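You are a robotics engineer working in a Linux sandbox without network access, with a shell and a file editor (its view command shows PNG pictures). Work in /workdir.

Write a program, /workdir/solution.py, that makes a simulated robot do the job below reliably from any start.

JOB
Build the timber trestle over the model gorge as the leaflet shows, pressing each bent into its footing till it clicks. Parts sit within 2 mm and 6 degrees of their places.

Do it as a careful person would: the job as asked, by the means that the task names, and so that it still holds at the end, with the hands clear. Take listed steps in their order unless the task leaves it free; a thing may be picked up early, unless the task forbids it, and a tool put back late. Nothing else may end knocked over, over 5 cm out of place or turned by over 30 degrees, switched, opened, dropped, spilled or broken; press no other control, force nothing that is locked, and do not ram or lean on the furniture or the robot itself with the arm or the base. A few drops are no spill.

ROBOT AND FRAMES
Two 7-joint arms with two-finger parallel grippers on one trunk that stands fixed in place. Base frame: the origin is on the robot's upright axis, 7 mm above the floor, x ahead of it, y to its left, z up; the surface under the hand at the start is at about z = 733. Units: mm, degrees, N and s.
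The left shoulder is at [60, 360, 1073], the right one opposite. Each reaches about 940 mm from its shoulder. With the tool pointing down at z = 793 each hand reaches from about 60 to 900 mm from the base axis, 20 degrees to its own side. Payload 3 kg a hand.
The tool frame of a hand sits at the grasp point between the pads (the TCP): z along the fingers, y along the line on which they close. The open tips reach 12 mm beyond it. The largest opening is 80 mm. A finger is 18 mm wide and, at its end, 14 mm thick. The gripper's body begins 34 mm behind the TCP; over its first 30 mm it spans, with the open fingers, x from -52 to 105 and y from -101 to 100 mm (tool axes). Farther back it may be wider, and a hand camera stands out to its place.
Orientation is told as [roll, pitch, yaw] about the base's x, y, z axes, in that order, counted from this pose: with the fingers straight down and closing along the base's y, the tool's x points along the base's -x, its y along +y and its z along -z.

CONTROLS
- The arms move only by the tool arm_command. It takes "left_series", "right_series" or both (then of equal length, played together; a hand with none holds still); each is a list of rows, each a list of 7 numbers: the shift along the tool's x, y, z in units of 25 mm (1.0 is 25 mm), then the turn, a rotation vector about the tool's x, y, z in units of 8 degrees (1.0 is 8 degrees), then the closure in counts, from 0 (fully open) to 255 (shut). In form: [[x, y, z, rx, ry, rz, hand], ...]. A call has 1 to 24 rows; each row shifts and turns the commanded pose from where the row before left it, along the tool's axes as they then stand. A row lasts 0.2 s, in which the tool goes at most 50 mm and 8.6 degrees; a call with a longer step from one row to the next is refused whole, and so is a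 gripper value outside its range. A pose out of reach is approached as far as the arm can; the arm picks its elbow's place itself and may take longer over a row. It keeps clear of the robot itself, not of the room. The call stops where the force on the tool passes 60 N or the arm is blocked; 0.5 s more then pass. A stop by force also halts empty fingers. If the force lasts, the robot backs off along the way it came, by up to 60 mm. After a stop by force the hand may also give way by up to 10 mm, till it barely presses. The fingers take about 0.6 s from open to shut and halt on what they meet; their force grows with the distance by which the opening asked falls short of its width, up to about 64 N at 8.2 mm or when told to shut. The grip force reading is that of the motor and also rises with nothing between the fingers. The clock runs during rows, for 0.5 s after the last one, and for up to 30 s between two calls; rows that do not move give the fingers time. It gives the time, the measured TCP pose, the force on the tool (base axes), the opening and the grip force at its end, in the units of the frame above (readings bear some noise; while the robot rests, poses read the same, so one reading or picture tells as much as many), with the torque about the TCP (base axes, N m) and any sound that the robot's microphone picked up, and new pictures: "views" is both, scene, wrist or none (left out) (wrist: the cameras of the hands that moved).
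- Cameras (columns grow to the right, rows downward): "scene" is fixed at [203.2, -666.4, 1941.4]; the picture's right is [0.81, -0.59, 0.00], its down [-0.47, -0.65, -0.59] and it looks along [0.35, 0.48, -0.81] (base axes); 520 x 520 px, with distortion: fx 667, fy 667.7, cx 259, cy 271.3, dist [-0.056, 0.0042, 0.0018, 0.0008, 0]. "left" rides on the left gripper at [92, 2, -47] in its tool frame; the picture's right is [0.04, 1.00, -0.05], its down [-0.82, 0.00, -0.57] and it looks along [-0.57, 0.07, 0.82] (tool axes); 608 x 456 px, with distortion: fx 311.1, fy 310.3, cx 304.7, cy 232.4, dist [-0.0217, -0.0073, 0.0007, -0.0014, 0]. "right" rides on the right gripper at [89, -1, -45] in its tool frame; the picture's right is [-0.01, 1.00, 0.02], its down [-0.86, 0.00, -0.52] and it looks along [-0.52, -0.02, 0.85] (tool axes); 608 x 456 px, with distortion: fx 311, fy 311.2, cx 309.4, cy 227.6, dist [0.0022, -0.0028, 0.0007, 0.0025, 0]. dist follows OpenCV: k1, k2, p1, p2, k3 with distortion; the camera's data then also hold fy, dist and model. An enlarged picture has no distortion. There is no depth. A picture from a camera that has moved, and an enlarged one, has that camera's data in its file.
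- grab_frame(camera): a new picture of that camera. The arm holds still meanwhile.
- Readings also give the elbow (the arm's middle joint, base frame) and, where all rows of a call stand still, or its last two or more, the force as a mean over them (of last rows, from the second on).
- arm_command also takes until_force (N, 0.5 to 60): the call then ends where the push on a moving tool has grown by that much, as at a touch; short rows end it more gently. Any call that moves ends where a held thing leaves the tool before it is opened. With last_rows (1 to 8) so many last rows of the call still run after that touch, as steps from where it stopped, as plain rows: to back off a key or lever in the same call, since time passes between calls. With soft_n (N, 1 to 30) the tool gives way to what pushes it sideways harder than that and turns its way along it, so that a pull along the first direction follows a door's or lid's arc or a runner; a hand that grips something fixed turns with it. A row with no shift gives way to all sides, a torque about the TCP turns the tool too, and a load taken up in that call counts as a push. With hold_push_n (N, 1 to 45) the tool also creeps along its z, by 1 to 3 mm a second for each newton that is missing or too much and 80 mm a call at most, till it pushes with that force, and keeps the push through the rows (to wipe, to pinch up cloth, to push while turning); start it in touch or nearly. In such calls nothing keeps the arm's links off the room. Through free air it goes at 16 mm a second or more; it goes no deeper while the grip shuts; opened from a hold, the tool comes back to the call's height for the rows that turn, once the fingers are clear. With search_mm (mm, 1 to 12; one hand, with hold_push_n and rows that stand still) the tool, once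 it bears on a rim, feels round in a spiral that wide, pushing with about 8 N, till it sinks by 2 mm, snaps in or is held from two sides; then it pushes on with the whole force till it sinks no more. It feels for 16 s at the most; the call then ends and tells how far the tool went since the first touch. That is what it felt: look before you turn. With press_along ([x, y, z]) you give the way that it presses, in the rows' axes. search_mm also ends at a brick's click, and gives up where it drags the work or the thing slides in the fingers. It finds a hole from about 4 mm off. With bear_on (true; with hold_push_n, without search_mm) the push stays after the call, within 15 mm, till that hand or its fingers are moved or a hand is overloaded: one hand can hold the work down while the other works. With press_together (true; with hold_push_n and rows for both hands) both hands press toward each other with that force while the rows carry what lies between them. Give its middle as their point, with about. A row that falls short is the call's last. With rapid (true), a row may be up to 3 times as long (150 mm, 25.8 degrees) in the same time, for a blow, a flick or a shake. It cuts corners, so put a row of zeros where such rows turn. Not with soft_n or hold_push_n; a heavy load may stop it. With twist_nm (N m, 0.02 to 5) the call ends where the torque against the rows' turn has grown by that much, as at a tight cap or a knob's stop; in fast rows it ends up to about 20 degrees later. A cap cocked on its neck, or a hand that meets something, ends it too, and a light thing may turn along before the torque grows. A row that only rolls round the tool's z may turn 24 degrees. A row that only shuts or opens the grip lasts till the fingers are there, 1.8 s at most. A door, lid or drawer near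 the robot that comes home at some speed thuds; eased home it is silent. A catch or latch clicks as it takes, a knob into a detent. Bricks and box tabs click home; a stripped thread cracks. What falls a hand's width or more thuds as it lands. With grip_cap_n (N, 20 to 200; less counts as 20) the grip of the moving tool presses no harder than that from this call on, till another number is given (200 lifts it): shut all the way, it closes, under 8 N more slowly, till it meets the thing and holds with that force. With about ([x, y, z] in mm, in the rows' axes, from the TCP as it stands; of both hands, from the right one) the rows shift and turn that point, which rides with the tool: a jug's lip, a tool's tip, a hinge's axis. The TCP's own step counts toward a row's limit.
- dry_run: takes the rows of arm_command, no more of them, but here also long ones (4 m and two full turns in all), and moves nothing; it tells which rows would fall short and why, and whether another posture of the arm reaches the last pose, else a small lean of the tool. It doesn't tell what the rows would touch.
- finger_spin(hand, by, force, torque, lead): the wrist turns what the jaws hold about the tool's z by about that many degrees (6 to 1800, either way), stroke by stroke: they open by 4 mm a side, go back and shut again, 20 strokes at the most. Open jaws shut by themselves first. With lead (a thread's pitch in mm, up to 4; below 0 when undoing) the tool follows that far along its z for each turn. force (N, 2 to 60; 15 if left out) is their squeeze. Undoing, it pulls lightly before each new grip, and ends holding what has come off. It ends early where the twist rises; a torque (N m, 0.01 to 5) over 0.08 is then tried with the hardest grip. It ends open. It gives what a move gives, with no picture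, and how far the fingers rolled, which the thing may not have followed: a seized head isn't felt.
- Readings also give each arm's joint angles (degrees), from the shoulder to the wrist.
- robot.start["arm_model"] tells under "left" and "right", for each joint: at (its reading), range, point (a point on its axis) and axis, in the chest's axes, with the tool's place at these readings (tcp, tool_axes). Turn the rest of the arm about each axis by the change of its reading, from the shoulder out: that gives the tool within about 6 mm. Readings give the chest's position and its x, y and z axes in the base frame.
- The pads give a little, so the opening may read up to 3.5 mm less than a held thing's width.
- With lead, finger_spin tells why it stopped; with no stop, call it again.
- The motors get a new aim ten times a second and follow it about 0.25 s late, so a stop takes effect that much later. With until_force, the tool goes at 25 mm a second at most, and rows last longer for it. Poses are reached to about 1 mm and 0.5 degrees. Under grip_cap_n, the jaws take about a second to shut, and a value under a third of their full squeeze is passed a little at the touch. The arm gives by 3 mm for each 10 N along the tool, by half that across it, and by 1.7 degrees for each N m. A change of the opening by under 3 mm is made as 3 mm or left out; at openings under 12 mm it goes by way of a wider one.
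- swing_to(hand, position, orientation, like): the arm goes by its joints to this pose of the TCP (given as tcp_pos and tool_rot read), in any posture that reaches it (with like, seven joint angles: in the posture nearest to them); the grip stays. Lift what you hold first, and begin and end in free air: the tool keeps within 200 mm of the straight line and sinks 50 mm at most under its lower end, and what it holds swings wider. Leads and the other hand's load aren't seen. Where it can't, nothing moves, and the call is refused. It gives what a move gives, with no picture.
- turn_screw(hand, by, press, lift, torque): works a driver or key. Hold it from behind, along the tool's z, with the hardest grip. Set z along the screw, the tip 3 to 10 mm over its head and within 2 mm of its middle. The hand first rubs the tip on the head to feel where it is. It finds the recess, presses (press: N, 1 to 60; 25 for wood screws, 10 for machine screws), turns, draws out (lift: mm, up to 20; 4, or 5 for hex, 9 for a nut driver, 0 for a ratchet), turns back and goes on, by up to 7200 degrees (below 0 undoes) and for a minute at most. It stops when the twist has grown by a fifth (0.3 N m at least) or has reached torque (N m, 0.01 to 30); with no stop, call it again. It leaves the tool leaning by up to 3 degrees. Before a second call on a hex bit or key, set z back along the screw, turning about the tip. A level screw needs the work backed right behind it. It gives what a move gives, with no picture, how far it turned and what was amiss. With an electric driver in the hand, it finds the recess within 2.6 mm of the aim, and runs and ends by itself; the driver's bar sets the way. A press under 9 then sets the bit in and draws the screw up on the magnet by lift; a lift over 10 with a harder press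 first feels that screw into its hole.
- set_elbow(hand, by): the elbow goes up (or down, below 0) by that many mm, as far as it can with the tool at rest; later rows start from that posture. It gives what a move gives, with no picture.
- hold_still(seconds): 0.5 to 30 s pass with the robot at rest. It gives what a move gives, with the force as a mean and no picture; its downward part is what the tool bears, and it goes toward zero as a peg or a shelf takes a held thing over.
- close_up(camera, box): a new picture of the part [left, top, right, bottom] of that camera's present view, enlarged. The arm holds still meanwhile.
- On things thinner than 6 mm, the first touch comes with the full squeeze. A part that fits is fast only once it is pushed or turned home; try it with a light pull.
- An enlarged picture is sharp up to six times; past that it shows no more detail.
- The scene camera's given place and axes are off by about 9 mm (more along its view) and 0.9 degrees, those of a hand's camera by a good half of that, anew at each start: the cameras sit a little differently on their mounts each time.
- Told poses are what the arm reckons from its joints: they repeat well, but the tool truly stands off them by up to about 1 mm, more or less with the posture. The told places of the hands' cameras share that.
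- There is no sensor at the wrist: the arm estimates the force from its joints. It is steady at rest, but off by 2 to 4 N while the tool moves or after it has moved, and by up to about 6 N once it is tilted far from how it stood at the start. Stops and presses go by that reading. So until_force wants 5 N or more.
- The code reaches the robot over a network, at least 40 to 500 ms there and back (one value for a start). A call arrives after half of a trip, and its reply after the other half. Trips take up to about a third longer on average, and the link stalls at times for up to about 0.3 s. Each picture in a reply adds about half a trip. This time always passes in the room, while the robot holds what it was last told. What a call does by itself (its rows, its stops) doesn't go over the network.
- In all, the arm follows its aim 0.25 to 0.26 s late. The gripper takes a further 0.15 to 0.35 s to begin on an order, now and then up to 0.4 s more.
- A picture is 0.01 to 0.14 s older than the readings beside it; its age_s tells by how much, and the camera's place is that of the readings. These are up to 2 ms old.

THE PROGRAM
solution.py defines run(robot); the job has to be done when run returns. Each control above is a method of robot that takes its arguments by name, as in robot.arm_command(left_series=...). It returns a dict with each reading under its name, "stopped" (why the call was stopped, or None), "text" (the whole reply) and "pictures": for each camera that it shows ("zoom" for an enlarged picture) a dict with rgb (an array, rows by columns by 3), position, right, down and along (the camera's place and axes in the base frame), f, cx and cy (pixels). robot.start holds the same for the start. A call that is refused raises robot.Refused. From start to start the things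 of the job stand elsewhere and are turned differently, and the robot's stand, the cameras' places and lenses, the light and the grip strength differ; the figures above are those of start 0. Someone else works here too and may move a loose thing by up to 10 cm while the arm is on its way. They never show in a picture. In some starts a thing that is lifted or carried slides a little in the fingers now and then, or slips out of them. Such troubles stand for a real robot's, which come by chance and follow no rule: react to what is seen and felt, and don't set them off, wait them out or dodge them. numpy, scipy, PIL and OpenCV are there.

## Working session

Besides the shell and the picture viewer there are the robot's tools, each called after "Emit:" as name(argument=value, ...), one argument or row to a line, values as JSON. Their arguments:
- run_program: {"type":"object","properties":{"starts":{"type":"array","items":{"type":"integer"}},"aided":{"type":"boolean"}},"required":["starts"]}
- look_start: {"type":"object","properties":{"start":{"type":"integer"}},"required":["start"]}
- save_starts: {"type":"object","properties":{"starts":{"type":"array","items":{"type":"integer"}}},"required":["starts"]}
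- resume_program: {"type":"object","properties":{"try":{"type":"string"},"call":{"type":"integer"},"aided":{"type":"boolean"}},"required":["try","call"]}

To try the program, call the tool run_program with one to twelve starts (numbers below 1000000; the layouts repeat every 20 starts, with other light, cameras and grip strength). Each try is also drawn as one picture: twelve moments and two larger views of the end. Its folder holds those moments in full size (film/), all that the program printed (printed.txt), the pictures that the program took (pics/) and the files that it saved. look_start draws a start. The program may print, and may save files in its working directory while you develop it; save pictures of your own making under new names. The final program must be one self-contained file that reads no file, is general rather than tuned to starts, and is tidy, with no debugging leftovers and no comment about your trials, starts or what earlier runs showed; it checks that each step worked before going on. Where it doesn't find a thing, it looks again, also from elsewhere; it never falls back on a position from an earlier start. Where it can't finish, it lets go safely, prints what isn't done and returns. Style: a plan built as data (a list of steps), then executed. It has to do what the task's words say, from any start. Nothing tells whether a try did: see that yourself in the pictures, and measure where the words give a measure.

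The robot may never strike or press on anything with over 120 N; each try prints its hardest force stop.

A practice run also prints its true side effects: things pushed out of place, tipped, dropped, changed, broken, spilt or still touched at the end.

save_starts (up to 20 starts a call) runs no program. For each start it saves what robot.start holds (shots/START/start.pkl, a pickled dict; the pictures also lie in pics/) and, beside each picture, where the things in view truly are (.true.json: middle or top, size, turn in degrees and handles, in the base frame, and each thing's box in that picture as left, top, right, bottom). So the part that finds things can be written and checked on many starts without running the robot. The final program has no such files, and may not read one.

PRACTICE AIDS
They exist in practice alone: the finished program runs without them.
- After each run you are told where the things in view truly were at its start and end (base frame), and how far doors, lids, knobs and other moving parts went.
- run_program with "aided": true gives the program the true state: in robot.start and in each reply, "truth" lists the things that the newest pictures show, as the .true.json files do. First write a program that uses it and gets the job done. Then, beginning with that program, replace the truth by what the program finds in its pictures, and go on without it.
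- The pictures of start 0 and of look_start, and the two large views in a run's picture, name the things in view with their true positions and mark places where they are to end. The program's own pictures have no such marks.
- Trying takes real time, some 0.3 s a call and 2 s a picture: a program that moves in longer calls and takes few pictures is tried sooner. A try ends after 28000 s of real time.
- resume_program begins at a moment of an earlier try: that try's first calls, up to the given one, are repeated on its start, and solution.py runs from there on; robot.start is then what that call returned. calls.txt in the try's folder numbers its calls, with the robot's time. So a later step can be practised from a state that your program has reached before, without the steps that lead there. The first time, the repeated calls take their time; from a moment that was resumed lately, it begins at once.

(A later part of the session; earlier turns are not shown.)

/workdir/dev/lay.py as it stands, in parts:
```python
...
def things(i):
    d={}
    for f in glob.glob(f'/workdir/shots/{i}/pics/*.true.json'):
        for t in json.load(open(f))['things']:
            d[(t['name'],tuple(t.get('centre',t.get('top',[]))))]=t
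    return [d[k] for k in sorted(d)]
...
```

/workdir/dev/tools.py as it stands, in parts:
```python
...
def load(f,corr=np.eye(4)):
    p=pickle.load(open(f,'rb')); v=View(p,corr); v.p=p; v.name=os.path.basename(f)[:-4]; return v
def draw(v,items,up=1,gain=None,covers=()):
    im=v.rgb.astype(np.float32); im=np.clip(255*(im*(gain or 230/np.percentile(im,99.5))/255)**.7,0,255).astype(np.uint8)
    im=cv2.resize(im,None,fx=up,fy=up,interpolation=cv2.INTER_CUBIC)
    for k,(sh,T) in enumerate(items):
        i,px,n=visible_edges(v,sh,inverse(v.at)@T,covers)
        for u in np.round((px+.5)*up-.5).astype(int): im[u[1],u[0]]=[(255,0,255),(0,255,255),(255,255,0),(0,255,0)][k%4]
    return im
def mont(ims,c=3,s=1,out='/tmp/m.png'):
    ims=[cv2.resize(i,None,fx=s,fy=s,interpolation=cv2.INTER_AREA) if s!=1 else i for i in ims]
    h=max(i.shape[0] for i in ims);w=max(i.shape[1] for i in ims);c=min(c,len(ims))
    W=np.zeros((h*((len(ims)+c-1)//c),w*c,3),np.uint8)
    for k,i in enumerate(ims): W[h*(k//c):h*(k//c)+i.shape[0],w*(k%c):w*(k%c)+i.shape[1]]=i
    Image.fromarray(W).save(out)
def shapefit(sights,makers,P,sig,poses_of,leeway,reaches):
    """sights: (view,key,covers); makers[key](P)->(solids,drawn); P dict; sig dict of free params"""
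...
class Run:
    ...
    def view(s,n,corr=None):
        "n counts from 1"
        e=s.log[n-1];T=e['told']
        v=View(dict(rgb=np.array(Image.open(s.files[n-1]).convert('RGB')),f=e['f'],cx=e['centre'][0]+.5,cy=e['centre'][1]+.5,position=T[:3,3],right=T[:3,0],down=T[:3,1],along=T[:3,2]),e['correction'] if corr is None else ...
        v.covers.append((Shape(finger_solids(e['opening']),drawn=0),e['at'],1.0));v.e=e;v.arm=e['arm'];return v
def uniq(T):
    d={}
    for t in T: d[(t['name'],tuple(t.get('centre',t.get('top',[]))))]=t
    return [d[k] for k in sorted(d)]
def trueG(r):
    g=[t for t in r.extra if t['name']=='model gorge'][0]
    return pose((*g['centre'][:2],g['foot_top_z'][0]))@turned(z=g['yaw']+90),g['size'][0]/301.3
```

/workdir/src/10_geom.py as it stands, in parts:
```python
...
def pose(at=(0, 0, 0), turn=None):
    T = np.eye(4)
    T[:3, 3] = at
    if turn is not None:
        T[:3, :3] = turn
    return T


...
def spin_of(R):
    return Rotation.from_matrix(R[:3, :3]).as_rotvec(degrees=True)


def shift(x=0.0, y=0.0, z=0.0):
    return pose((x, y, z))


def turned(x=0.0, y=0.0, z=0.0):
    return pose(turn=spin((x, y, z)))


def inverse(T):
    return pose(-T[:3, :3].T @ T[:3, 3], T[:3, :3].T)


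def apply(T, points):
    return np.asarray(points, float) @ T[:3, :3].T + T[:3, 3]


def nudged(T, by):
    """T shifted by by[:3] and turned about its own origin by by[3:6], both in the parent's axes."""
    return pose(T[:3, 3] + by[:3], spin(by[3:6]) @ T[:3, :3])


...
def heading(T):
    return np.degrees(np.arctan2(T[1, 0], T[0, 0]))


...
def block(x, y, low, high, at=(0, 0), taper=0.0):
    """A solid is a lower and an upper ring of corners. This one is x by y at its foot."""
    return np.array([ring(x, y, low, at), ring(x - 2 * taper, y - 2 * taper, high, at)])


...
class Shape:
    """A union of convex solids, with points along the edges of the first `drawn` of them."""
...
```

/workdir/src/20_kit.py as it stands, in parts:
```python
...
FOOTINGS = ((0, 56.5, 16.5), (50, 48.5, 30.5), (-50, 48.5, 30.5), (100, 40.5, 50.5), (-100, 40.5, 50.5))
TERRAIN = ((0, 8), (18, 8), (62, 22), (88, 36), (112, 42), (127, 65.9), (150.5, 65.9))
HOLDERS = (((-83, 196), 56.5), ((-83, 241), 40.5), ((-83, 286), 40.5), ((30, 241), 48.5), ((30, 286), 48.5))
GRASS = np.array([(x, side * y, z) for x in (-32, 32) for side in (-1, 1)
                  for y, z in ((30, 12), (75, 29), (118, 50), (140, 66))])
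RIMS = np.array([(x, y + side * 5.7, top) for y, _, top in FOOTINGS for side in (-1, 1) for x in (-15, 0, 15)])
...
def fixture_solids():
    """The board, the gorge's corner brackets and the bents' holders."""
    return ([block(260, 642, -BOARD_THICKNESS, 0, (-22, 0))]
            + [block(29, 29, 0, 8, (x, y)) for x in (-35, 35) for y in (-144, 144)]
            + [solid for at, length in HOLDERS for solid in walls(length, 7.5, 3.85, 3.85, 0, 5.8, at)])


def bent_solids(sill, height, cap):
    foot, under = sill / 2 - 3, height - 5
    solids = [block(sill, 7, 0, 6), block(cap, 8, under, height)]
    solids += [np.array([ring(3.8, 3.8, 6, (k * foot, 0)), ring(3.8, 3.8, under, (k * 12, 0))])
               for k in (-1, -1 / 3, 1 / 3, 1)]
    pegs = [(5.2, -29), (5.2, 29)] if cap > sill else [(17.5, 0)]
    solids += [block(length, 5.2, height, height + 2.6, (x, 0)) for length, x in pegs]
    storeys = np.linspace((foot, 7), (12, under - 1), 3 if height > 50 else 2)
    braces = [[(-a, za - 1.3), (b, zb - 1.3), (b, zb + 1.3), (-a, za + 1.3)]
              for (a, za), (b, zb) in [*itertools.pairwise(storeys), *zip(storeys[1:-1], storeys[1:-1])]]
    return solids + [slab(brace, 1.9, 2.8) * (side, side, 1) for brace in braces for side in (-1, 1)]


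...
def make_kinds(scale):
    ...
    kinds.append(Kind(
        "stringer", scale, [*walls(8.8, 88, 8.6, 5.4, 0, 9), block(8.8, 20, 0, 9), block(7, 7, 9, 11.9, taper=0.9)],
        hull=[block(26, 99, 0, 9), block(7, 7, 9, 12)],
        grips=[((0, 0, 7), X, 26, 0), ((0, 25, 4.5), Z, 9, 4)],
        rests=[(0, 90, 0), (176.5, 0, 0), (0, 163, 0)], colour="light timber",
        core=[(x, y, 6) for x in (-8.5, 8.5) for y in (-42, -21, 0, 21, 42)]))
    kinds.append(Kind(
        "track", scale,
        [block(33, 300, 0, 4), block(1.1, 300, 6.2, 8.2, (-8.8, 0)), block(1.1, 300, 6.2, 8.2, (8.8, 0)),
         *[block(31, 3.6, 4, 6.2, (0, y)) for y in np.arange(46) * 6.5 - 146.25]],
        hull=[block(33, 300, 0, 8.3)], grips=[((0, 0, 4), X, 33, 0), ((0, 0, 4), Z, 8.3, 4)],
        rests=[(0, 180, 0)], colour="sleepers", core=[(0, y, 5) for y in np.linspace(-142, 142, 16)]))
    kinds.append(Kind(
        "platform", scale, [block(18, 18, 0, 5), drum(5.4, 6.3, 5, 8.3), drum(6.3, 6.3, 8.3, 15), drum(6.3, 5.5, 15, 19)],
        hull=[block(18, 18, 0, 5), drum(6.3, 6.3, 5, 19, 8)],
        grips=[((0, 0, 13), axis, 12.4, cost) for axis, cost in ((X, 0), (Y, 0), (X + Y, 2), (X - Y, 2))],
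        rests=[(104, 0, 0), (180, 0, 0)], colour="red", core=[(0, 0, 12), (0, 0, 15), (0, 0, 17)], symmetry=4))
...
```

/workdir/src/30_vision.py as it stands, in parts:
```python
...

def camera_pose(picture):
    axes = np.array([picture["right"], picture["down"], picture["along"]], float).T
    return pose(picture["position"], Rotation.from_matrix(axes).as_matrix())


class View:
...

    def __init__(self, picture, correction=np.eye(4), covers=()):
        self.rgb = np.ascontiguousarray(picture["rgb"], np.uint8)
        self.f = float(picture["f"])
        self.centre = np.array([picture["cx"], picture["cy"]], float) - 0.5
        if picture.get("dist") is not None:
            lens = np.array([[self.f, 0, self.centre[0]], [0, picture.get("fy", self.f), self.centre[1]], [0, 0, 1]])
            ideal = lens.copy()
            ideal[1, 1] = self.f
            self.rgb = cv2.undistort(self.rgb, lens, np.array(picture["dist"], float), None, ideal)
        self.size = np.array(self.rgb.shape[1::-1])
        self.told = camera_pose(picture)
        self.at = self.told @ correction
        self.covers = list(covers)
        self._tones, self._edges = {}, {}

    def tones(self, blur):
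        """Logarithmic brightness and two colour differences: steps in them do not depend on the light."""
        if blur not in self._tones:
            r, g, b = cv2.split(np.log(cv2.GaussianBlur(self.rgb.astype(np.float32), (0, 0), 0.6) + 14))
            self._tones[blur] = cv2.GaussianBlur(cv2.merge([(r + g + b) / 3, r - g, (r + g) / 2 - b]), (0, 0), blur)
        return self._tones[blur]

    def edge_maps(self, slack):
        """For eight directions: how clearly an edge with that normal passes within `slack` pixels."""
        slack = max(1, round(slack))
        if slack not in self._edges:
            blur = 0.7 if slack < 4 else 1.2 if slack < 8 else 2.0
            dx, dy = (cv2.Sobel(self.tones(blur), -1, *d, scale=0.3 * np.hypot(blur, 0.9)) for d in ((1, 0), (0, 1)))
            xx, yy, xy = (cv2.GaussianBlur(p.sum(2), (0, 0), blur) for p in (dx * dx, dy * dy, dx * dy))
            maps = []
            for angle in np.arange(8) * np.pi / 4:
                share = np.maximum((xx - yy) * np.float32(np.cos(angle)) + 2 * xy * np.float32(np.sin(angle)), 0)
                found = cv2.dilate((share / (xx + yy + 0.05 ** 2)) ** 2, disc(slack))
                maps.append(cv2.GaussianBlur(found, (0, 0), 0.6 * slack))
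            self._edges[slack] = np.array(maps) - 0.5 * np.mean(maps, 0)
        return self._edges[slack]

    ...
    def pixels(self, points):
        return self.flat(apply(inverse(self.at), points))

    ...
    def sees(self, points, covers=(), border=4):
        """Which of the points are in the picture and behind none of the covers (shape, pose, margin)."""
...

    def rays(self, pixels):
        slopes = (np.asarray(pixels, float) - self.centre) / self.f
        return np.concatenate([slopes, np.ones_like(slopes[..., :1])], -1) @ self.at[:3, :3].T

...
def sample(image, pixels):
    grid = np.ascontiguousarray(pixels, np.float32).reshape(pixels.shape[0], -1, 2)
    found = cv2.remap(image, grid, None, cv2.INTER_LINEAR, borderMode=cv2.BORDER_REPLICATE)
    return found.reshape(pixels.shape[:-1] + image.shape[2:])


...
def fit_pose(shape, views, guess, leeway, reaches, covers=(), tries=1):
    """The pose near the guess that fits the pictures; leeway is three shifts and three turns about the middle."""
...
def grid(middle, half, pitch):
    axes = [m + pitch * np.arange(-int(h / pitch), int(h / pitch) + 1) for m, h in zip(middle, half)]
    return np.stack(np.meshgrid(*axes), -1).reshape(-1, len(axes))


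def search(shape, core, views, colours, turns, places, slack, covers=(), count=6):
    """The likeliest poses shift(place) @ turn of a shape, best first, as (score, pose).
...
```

View /tmp/m.png

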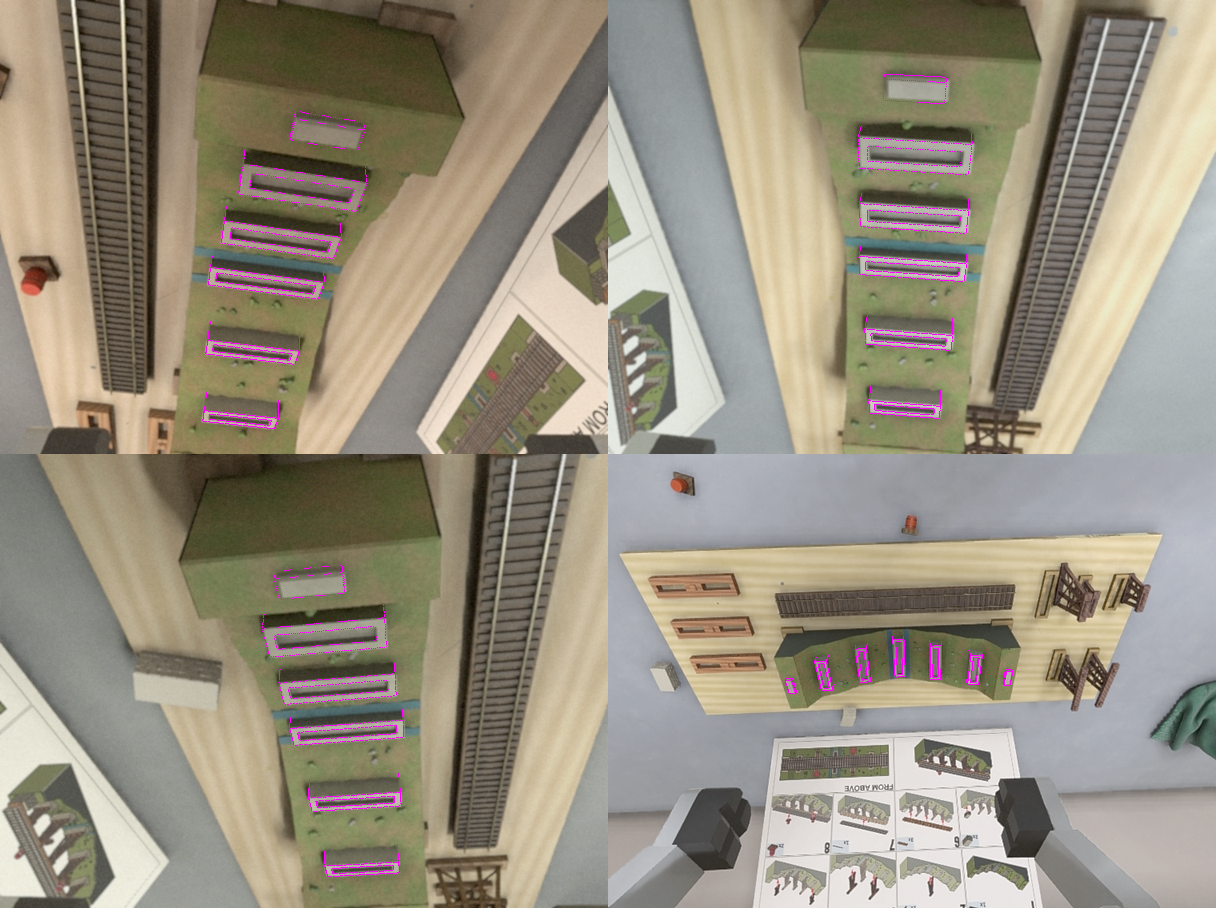

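```bash
cd /workdir && sed -i 's/(150.5, 65.9))/(150, 65.9))/; s/block(260, 642,/block(260, 640,/; s/block(33, 300, 0, 4), block(1.1, 300, 6.2, 8.2, (-8.8, 0)), block(1.1, 300, 6.2/block(33, 299, 0, 4), block(1.1, 299, 6.2, 8.2, (-8.8, 0)), block(1.1, 299, 6.2/' src/20_kit.py && sed -i "s#/301.3#/300#" dev/tools.py && cat >> dev/tools.py <<'E'
KN={'stone abutment':'abutment','fire barrel platform':'platform','stringer span':'stringer','bridge track':'track','short trestle bent':'short bent','medium trestle bent':'medium bent','tall trestle bent':'tall bent'}
def trueparts(r): return [(KN[t['name']],pose((*t['centre'][:2],t['foot_top_z'][0]))@turned(z=t['yaw']+90),t) for t in uniq(r.extra) if t['name'] in KN]
def cal(i): return pickle.load(open(f'/workdir/dev/cal{i}.pkl','rb'))
def cviews(r,c,ns):
    V=[r.view(n,c['C'][r.log[n-1]['arm']]) for n in ns]
    for v in V: v.grey=c['grey'][v.arm]
    return V
E
python3 - <<'E'
exec(open('/workdir/dev/tools.py').read())
from collections import defaultdict
D=defaultdict(list)
for i in range(40,60):
    r=Run(i);c=cal(i);K=make_kinds(c['s']);V=cviews(r,c,(1,7,8,9,15,16,17,18));s=c['s']
    items=[(n,apply(T,K[n].core)) for n,T,t in trueparts(r) if not t['tilt']]
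    items+=[('board',apply(c['G'],s*np.array([(-130,y,0) for y in range(-200,200,30)]))),('table',apply(c['G'],s*np.array([(-190,y,-14) for y in range(-400,400,50)]))),('grass',apply(c['G'],s*GRASS)),('rim',apply(c['G'],s*RIMS))]
    for v in V:
        t=v.tones(.7)-v.grey
        for n,P in items:
            m=v.sees(P)
            if m.any(): D[n].append(sample(t,v.pixels(P[m])))
for n in D:
    a=np.concatenate(D[n]);print(f'{n:12}',*np.percentile(a,(3,20,50,80,97),axis=0).T)
E
```

```text
track        [-1.   -0.86 -0.75 -0.63 -0.47] [0.03 0.05 0.07 0.09 0.12] [-0.04  0.01  0.04  0.08  0.11]
platform     [-0.68 -0.47 -0.33 -0.24 -0.1 ] [0.58 0.72 0.81 0.93 1.04] [0.16 0.22 0.32 0.5  0.74]
medium bent  [-1.51 -1.23 -0.9  -0.57 -0.4 ] [0.12 0.15 0.18 0.21 0.24] [0.09 0.15 0.21 0.28 0.37]
short bent   [-1.45 -1.14 -0.78 -0.52 -0.39] [0.12 0.15 0.18 0.21 0.24] [0.08 0.14 0.2  0.26 0.35]
abutment     [-0.29 -0.09  0.05  0.18  0.35] [-0.03 -0.02 -0.01  0.01  0.02] [-0.07 -0.02 -0.01  0.01  0.09]
stringer     [-0.51 -0.38 -0.29 -0.17  0.03] [0.17 0.2  0.24 0.27 0.33] [0.21 0.29 0.32 0.4  0.47]
tall bent    [-1.38 -1.17 -0.95 -0.71 -0.48] [0.12 0.15 0.18 0.22 0.25] [0.09 0.16 0.22 0.29 0.39]
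board        [-0.22 -0.02  0.1   0.22  0.33] [0.01 0.04 0.06 0.08 0.1 ] [0.08 0.12 0.15 0.18 0.23]
table        [-0.31 -0.17 -0.04  0.08  0.23] [-0.08 -0.07 -0.06 -0.05 -0.03] [-0.18 -0.16 -0.14 -0.12 -0.1 ]
grass        [-0.79 -0.53 -0.36 -0.24 -0.06] [-0.14 -0.08 -0.03 -0.    0.06] [0.13 0.28 0.32 0.36 0.42]
rim          [-0.33 -0.06  0.05  0.14  0.24] [-0.03 -0.02 -0.01 -0.    0.01] [-0.05 -0.02 -0.01  0.    0.02]
```

```bash
cd /workdir
python3 - <<'E'
exec(open('/workdir/dev/tools.py').read())
I=[]
for i in range(40,60):
    r=Run(i);c=cal(i);v,=cviews(r,c,[18]);t=[t for t in r.extra if 'leaflet' in t['name']][0]
    L=pose((*t['centre'][:2],t['foot_top_z'][0]))@turned(z=t['yaw']+90);w,d,h=t['size']
    a=np.arctan2(h,d-2);F=L@shift(-d/2,0,1);
    print(i,t['size'],(np.array(t['size'])/w*400).round(1),apply(inverse(c['G']),F[:3,3]).round(),round(heading(F)-heading(c['G'])),round(heading(F)))
    U,W=np.meshgrid(np.arange(-215,215,1.1),np.arange(130,-20,-1.1));k=w/400
    P=apply(F,np.stack([W*k*np.cos(a),-U*k,W*k*np.sin(a)],-1))
    I.append(sample(v.rgb,v.pixels(P)))
mont(I,4)
E
```

```text
40 [395.0, 181.0, 249.0] [400.  183.3 252.2] [136. -42. -11.] -2 4
41 [392.0, 180.0, 247.0] [400.  183.7 252. ] [160. -27. -12.] 4 4
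42 [419.0, 192.0, 265.0] [400.  183.3 253. ] [153.   8. -11.] 0 -2
43 [398.0, 182.0, 251.0] [400.  182.9 252.3] [142. -17. -12.] 3 -1
44 [406.0, 186.0, 256.0] [400.  183.3 252.2] [168.  -5. -13.] 1 -3
45 [410.0, 188.0, 259.0] [400.  183.4 252.7] [145.   1. -12.] 6 0
46 [406.0, 186.0, 257.0] [400.  183.3 253.2] [165.  -4. -11.] 1 5Traceback (most recent call last):
  File "<stdin>", line 4, in <module>
IndexError: list index out of range
```

View /tmp/m.png

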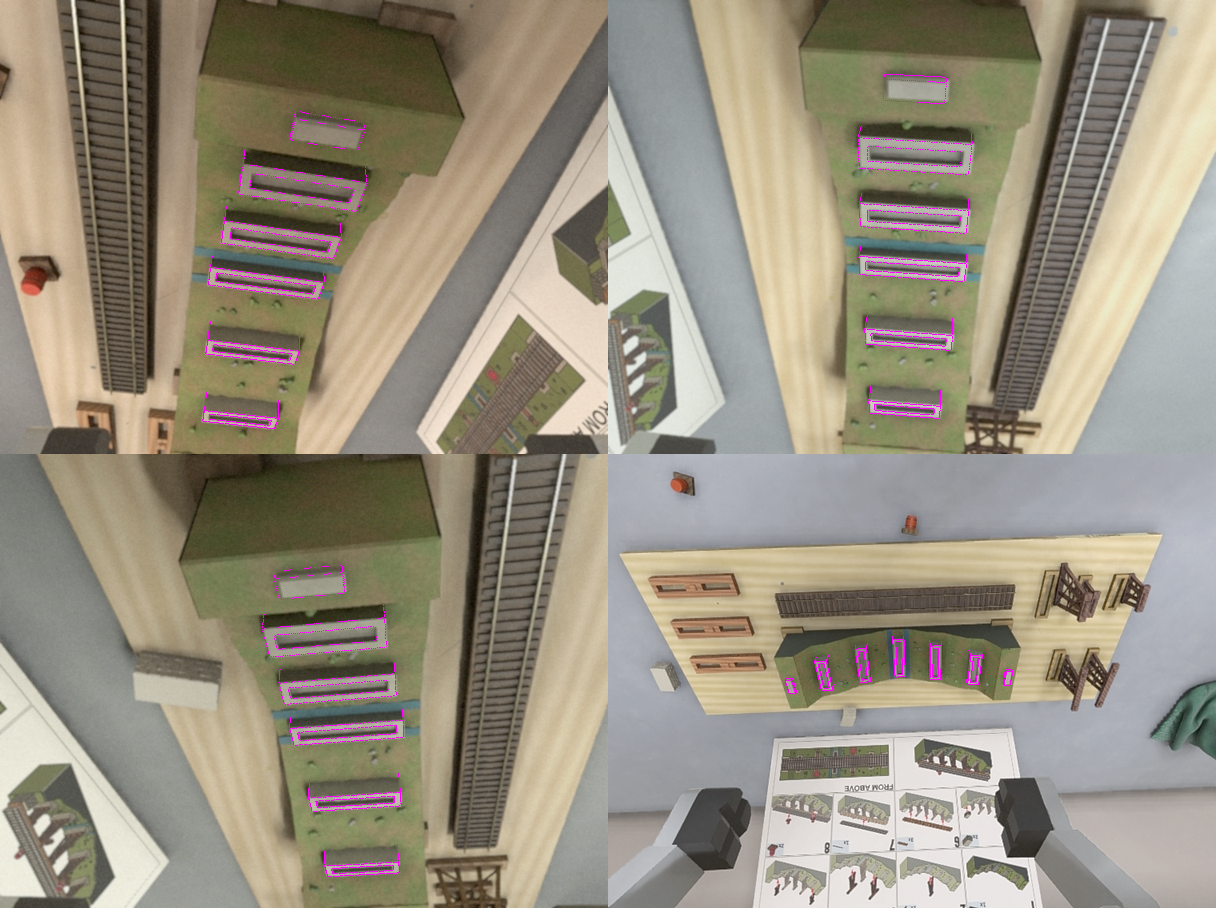

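```bash
cd /workdir && cat >> dev/tools.py <<'E'
sys.path.insert(0,'/workdir/dev');from lay import things
def trueleaf(r,i): return [t for t in r.extra+r.truth+things(i%20)+things(i%20+20) if 'leaflet' in t['name']][0]
E
python3 - <<'E'
exec(open('/workdir/dev/tools.py').read())
I=[]
for i in range(40,60):
    r=Run(i);c=cal(i);v,=cviews(r,c,[18])
    try:t=trueleaf(r,i)
    except: print(i,'none');continue
    L=pose((*t['centre'][:2],t['foot_top_z'][0]))@turned(z=t['yaw']+90);w,d,h=t['size']
    a=np.arctan2(h,d-2);F=L@shift(-d/2,0,1);
    print(i,t['size'],(np.array(t['size'])/w*400).round(1),apply(inverse(c['G']),F[:3,3]).round(),round(heading(F)-heading(c['G'])),round(heading(F)))
    U,W=np.meshgrid(np.arange(-215,215,1.1),np.arange(130,-20,-1.1));k=w/400
    P=apply(F,np.stack([W*k*np.cos(a),-U*k,W*k*np.sin(a)],-1))
    I.append(sample(v.rgb,v.pixels(P)))
mont(I,4)
E
```

```text
40 [395.0, 181.0, 249.0] [400.  183.3 252.2] [136. -42. -11.] -2 4
41 [392.0, 180.0, 247.0] [400.  183.7 252. ] [160. -27. -12.] 4 4
42 [419.0, 192.0, 265.0] [400.  183.3 253. ] [153.   8. -11.] 0 -2
43 [398.0, 182.0, 251.0] [400.  182.9 252.3] [142. -17. -12.] 3 -1
44 [406.0, 186.0, 256.0] [400.  183.3 252.2] [168.  -5. -13.] 1 -3
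45 [410.0, 188.0, 259.0] [400.  183.4 252.7] [145.   1. -12.] 6 0
46 [406.0, 186.0, 257.0] [400.  183.3 253.2] [165.  -4. -11.] 1 5
47 none
48 [391.0, 179.0, 247.0] [400.  183.1 252.7] [155. -33. -12.] 6 7
49 [404.0, 185.0, 255.0] [400.  183.2 252.5] [158. -15. -12.] 4 3
50 [400.0, 183.0, 252.0] [400. 183. 252.] [164.  16. -13.] 3 1
51 none
52 [388.0, 178.0, 245.0] [400.  183.5 252.6] [168. -22. -12.] 3 6
53 [399.0, 183.0, 252.0] [400.  183.5 252.6] [170.  46. -12.] -1 1
54 [398.0, 183.0, 252.0] [400.  183.9 253.3] [167. -16. -12.] 0 1
55 [409.0, 187.0, 258.0] [400.  182.9 252.3] [164.  21. -12.] 1 3
56 none
57 none
58 [391.0, 179.0, 247.0] [400.  183.1 252.7] [147.  58. -12.] -6 -4
59 [415.0, 190.0, 262.0] [400.  183.1 252.5] [160.  12. -11.] -3 -4
```

View /tmp/m.png

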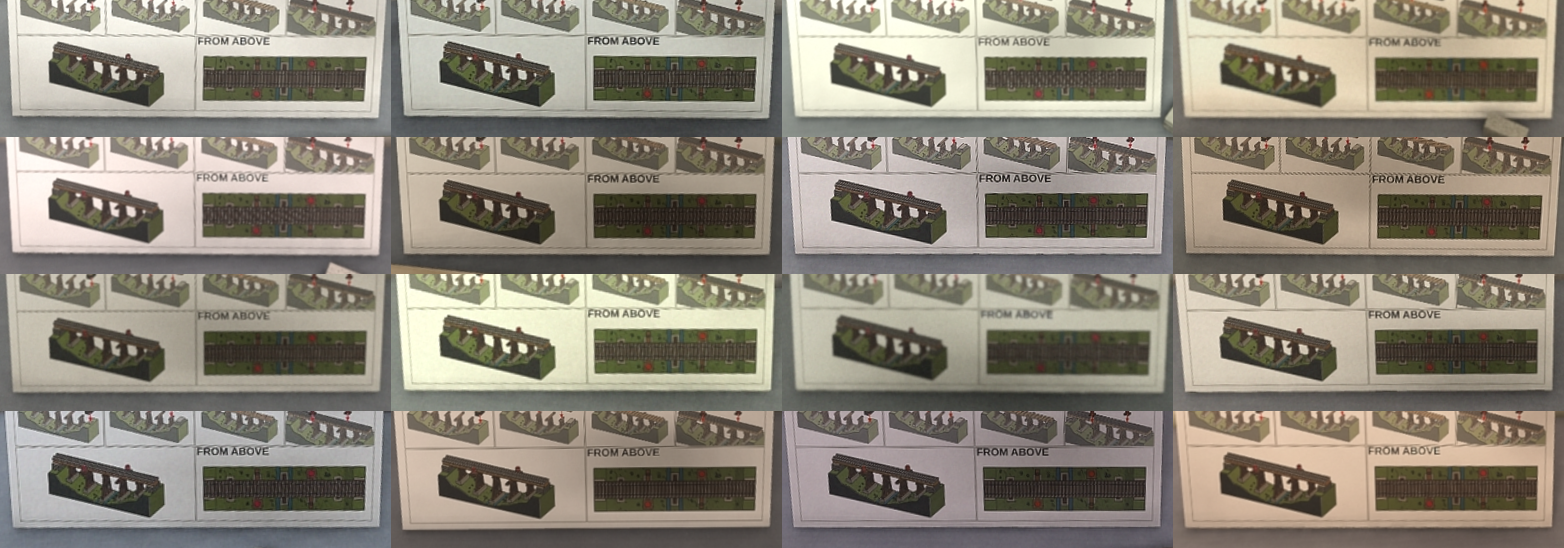

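```bash
cd /workdir
python3 - <<'E'
p='src/30_vision.py';s=open(p).read()
s=s.replace('''def camera_pose(picture):''','''# Middle and half width of each colour's tones, counted from the grey of the footings.
COLOURS = {
    "grass": ((-0.4, -0.06, 0.34), (0.8, 0.1, 0.18)),
    "stone": ((0.0, -0.01, 0.0), (0.6, 0.04, 0.07)),
    "dark timber": ((-0.95, 0.18, 0.22), (0.6, 0.07, 0.15)),
    "light timber": ((-0.25, 0.25, 0.34), (0.36, 0.1, 0.16)),
    "sleepers": ((-0.75, 0.07, 0.04), (0.36, 0.06, 0.1)),
    "red": ((-0.4, 0.85, 0.4), (0.8, 0.45, 0.5)),
}


def camera_pose(picture):''')
s=s.replace('''correction=np.eye(4), covers=()):''','''correction=np.eye(4), grey=None):''')
s=s.replace('''        self.covers = list(covers)
        self._tones, self._edges = {}, {}
''','''        self.covers = []
        self._tones, self._edges = {}, {}
        self.grey = np.median(self.tones(1.2), (0, 1)) if grey is None else grey
''')
s=s.replace('''    def edge_maps(self, slack):''','''    def likeness(self, middle, width):
        """How well each pixel matches a colour, from 0 to 1."""
        off = (self.tones(0.7) - np.float32(self.grey + middle)) / np.float32(width)
        return 1 / (1 + np.square(off * off).sum(2) ** 2)

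    def edge_maps(self, slack):''')
s=s.replace('''    def rays(self, pixels):''','''    def read(self, image, points):
        """The values of an image of this view's size at the pixels of points."""
        column, row = np.moveaxis(self.pixels(points).round().clip(0, self.size - 1).astype(int), -1, 0)
        return image[row, column]

    def rays(self, pixels):''')
open(p,'w').write(s)
p='src/20_kit.py';s=open(p).read()
s=s.replace('''def bent_solids(''','''# The leaflet's frame lies at the middle of its lower edge. On the sheet, x runs up and y to the left.
SHEET = turned(y=-55)
PLAN_VIEW = SHEET @ shift(41.5, -97)
PLAN_SCALE = 0.592


def leaflet_shape(scale):
    """The sheet and, on it, the drawing of the trestle from above."""
    return Shape([scale * apply(SHEET, block(306, 400, -0.3, 0, (153, 0))),
                  scale * apply(PLAN_VIEW, PLAN_SCALE * block(84, 300, 0, 0.2))], step=3)


def bent_solids(''')
open(p,'w').write(s)
E
cat > dev/t9.py <<'E'
exec(open('/workdir/dev/tools.py').read());import time
sh=leaflet_shape(1);I=[];core=apply(PLAN_VIEW,PLAN_SCALE*GRASS*(1,1,0))
for i in range(40,60):
    r=Run(i);c=cal(i);v,=cviews(r,c,[18]);G=c['G'];t0=time.time();tz=G[2,3]-14*c['s']
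    col=v.likeness(*COLOURS['grass'])
    pl=np.concatenate([grid(apply(G,(170,0,z-14)),(110,180,0),4) for z in range(-16,17,8)])
    pl=pl[v.read(cv2.blur(col,(9,9)),pl[:,None]+core).mean(1)>.2]
    cs=search(sh,core,[v],[col],[turned(z=a) for a in np.arange(-14,15,1.)],pl,3,count=3)
    R=[fit_pose(sh,[v],T,[4,4,6,.1,1,1],(6,4,3,2),tries=4) for _,T in cs];T,f=max(R,key=lambda r:r[1].score)
    e=v.at[:3,3];k=(tz-e[2])/(T[2,3]-e[2]);L=pose(e+k*(T[:3,3]-e),T[:3,:3])
    red=[v.read(v.tones(1.2)[...,1]-v.grey[1],apply(T@PLAN_VIEW,PLAN_SCALE*grid((x,y,0),(5,5,0),1))).max() for y in (50,-50) for x in (-29,29)]
    try:t=trueleaf(r,i);F=pose((*t['centre'][:2],t['foot_top_z'][0]))@turned(z=t['yaw']+90)@shift(-t['size'][1]/2);o=(L[:3,3]-F[:3,3],round(400*k-t['size'][0]))
    except:o=''
    print(i,len(pl),np.array([a for a,_ in cs]),np.array([r[1].score for r in R]),o,spin_of(T),np.array(red),f'{time.time()-t0:.1f}')
    I.append(draw(v,[(sh,T)]))
mont(I[:6],3,.9)
E
python3 dev/t9.py
```

```text
40 1767 [0.83 0.79 0.77] [0.65 0.56 0.48] (array([ 4.41,  0.3 , -0.71]), -3) [0.07 1.38 4.2 ] [0.54 0.11 0.11 0.52] 0.5
41 2836 [0.93 0.86 0.86] [0.59 0.51 0.53] (array([ 4.64,  5.38, -1.35]), -1) [0.07 1.72 4.23] [0.47 0.08 0.07 0.37] 0.5
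42 1079 [0.79 0.73 0.7 ] [0.6  0.51 0.48] (array([ 3.53,  1.04, -1.53]), -6) [ 0.    1.96 -2.1 ] [0.61 0.16 0.12 0.63] 0.4
43 1801 [0.84 0.82 0.81] [0.57 0.68 0.57] (array([ 2.09,  1.45, -0.77]), 9) [ 0.03 -4.28 -1.06] [0.53 0.11 0.08 0.56] 0.4
44 1106 [0.79 0.75 0.74] [0.6  0.55 0.57] (array([3.14, 8.34, 0.16]), 8) [ 0.02 -0.32 -3.48] [0.31 0.04 0.04 0.4 ] 0.3
45 1647 [0.86 0.81 0.79] [0.68 0.71 0.52] (array([ 2.97,  0.54, -0.61]), -4) [-0.04  2.17 -0.03] [0.56 0.14 0.12 0.59] 0.4
46 1926 [0.88 0.85 0.81] [0.6  0.61 0.53] (array([ 3.65,  7.78, -0.54]), -8) [0.06 1.27 5.56] [ 0.07 -0.06 -0.08 -0.06] 0.4
47 1804 [0.83 0.81 0.78] [0.67 0.55 0.55]  [0.04 1.78 0.16] [0.48 0.09 0.07 0.4 ] 0.5
48 882 [0.78 0.75 0.69] [0.59 0.56 0.41] (array([ 3.1 , -1.27, -0.42]), -8) [0.05 1.46 7.04] [0.59 0.15 0.11 0.39] 0.4
49 1429 [0.79 0.76 0.75] [0.59 0.49 0.6 ] (array([ 6.96, -8.49, -0.03]), -14) [-0.06 -0.72  2.6 ] [0.4  0.09 0.11 0.58] 0.4
50 2513 [0.87 0.83 0.82] [0.64 0.6  0.59] (array([ 5.08,  0.27, -0.29]), -1) [0.02 1.31 1.61] [0.5  0.08 0.08 0.52] 0.5
51 403 [0.7  0.67 0.66] [0.63 0.53 0.65]  [0.07 1.16 5.26] [-0.01 -0.11 -0.12 -0.11] 0.4
52 212 [0.73 0.71 0.67] [0.51 0.48 0.66] (array([-4.64, -2.32, -0.19]), -5) [-0.06 -0.7   5.31] [0.12 0.1  0.01 0.2 ] 0.4
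53 1592 [0.82 0.8  0.79] [0.62 0.59 0.55] (array([ 4.22,  1.29, -0.49]), -4) [0.03 1.2  1.97] [0.56 0.13 0.11 0.57] 0.5
54 2361 [0.88 0.85 0.84] [0.65 0.6  0.53] (array([ 4.99,  0.48, -0.34]), -6) [0.04 1.39 1.67] [0.65 0.16 0.16 0.65] 0.5
55 411 [0.74 0.7  0.64] [0.61 0.54 0.48] (array([ 3.37,  0.8 , -0.81]), -6) [0.03 1.68 3.94] [0.49 0.09 0.08 0.48] 0.4
56 1406 [0.86 0.82 0.79] [0.55 0.56 0.58]  [-0.05  0.44 -4.26] [0.51 0.11 0.08 0.49] 0.4
57 1765 [0.83 0.8  0.78] [0.66 0.64 0.53]  [ 0.02 -0.69 -1.96] [0.17 0.11 0.   0.26] 0.4
58 563 [0.77 0.72 0.71] [0.66 0.54 0.53] (array([ 4.73,  9.31, -0.17]), -8) [-0.    1.79 -3.7 ] [-0.   -0.1  -0.1  -0.09] 0.4
59 2139 [0.85 0.81 0.8 ] [0.62 0.66 0.52] (array([ 4.76,  1.75, -0.91]), 4) [-0.08  2.15 -3.94] [0.59 0.15 0.13 0.6 ] 0.5
```

View /tmp/m.png

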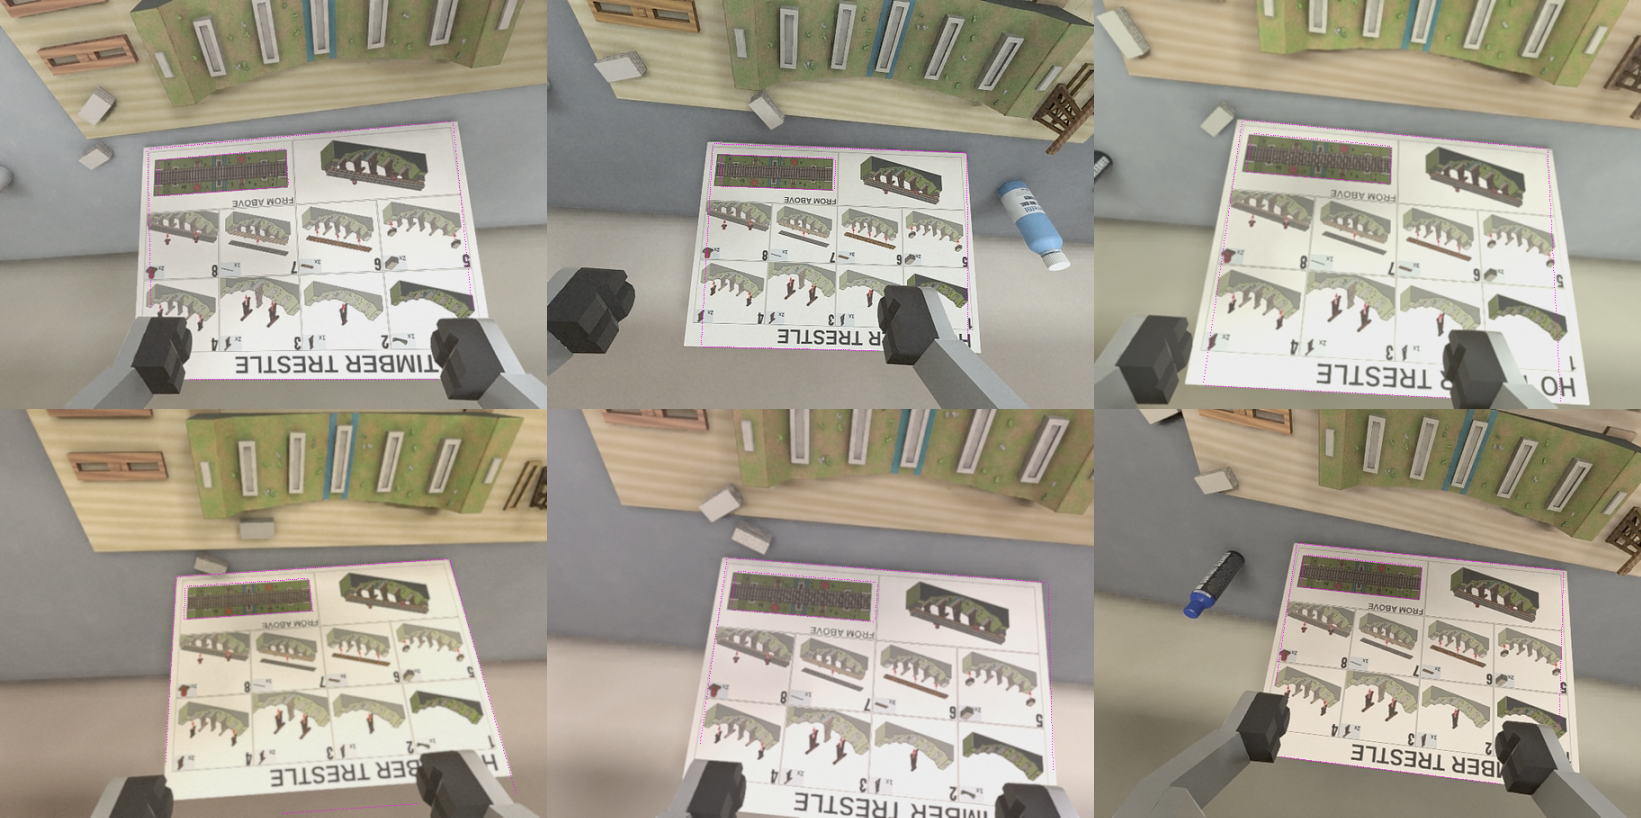

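```bash
cd /workdir && python3 - <<'E'
exec(open('/workdir/dev/tools.py').read())
I=[]
for i,ns in ((40,(1,18)),(43,(1,18)),(48,(1,18))):
    r=Run(i);c=cal(i);t=trueleaf(r,i)
    for v in cviews(r,c,ns):
        L=pose((*t['centre'][:2],t['foot_top_z'][0]))@turned(z=t['yaw']+90);w,d,h=t['size']
        a=np.radians(55);F=L@shift(-d/2+3,0,1)
        U,W=np.meshgrid(np.arange(-220,220,.8),np.arange(330,-20,-.8));k=w/400
        P=apply(F,np.stack([W*k*np.cos(a),-U*k,W*k*np.sin(a)],-1))
        im=sample(v.rgb,v.pixels(P));im[::2,[25,525]]=(255,0,0);im[[30,412],::2]=(255,0,0);I.append(im)
mont(I[::2]+I[1::2],3)
E
```

```text
(no output)
```

View /tmp/m.png

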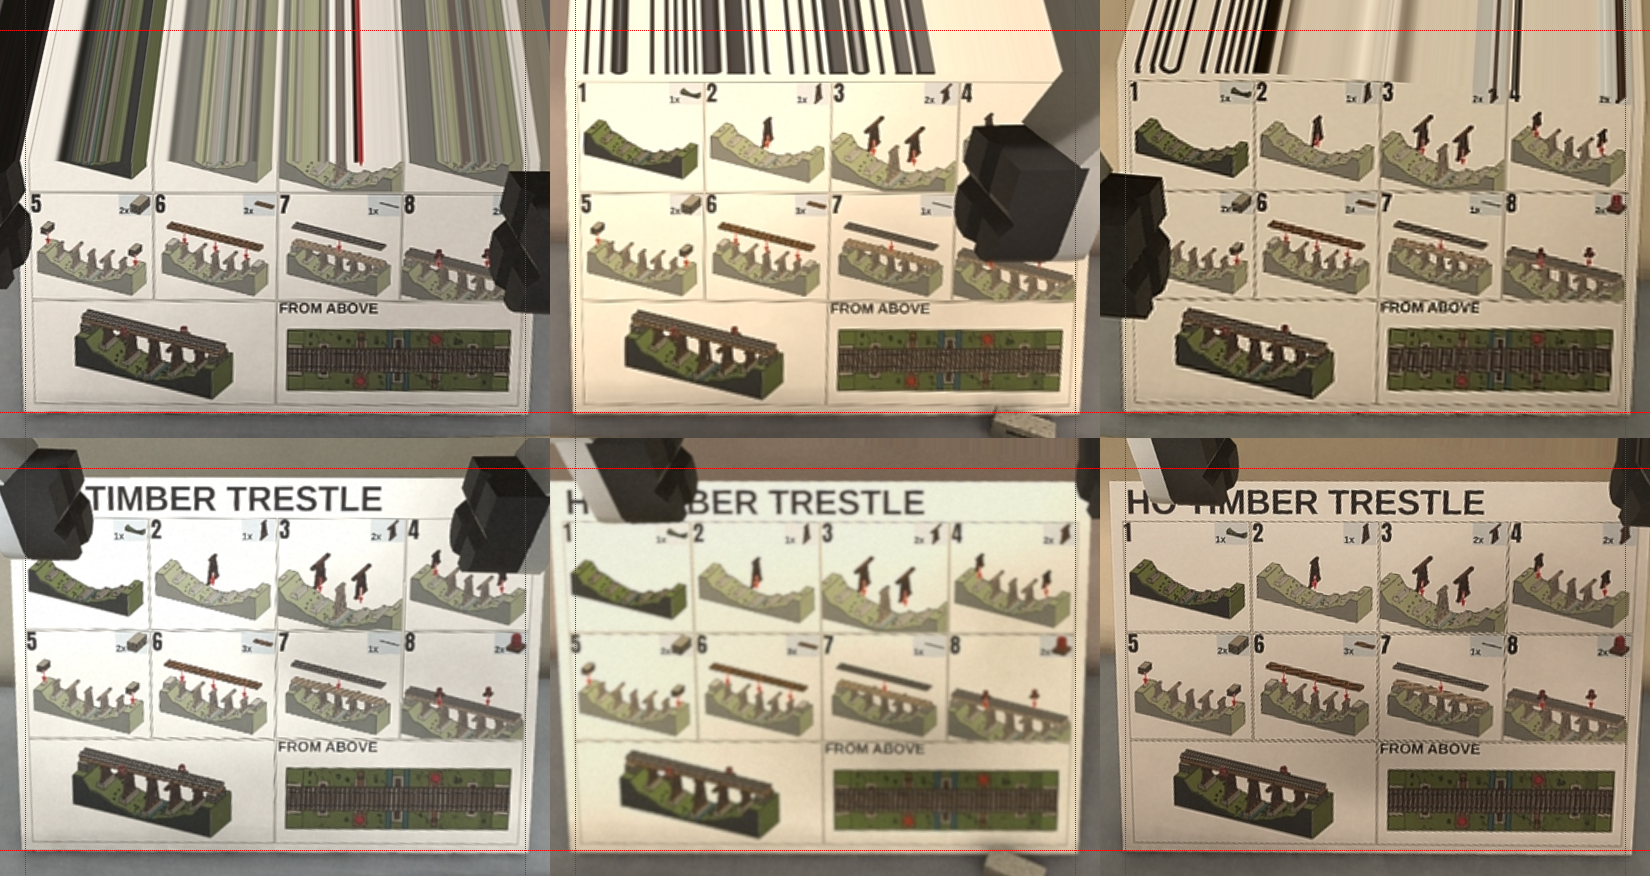

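```bash
cd /workdir && python3 - <<'E'
exec(open('/workdir/dev/tools.py').read())
for i in (40,41,43,48,53,54):
    r=Run(i);c=cal(i);t=trueleaf(r,i);V=cviews(r,c,(1,18,15,17))
    L=pose((*t['centre'][:2],t['foot_top_z'][0]))@turned(z=t['yaw']+90);w,d,h=t['size'];k=w/400;F=L@shift(-d/2,0,1)
    def mk(P):
        S=turned(y=-P['a']);return [k*apply(S,block(P['l'],400,-.1,0,(P['l']/2,0))),k*apply(S,block(P['ph'],P['pw'],0,.1,(P['w'],-P['u'])))],2,3
    x,P=shapefit([(v,'s',()) for v in V],dict(s=mk),dict(a=60,l=290,ph=49,pw=176,w=42,u=96),dict(a=1,l=3,ph=2,pw=2,w=2,u=2),lambda x:[inverse(v.at)@nudged(F,np.r_[x[:3],0,0,x[3]]) for v in V],[2,2,1,1],(4,3,3,2,2))
    print(x)
E
```

```text
med|e| [0.15 0.23 0.27 0.07]
a=60.74(~0.22) l=286.19(~0.28) ph=49.17(~0.18) pw=174.98(~0.37) w=43.59(~0.16) u=95.65(~0.20)
[ 0.16  0.48  2.27 -0.33]
med|e| [0.29 0.08 0.15 0.12]
a=60.11(~0.13) l=286.24(~0.24) ph=49.05(~0.20) pw=174.99(~0.38) w=43.71(~0.16) u=95.55(~0.22)
[-0.3   0.6   2.69 -0.42]
med|e| [0.18 0.13 0.14 0.19]
a=60.44(~0.14) l=286.78(~0.21) ph=48.31(~0.19) pw=174.22(~0.36) w=43.92(~0.17) u=95.59(~0.21)
[-1.05  0.23  3.29 -0.13]
med|e| [0.17 0.11 0.09 0.18]
a=60.23(~0.12) l=286.29(~0.19) ph=49.19(~0.18) pw=175.27(~0.33) w=43.43(~0.14) u=95.88(~0.21)
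[-1.21 -0.66  4.13 -0.42]
med|e| [0.16 0.11 0.13 0.12]
a=60.08(~0.11) l=286.39(~0.20) ph=48.89(~0.17) pw=174.69(~0.34) w=43.49(~0.14) u=95.49(~0.19)
[-0.87 -1.31  4.11  0.41]
med|e| [0.15 0.11 0.12 0.07]
a=60.47(~0.14) l=286.80(~0.22) ph=49.18(~0.19) pw=175.23(~0.38) w=43.62(~0.16) u=95.52(~0.22)
[ 0.45 -1.44  3.31  0.26]
```

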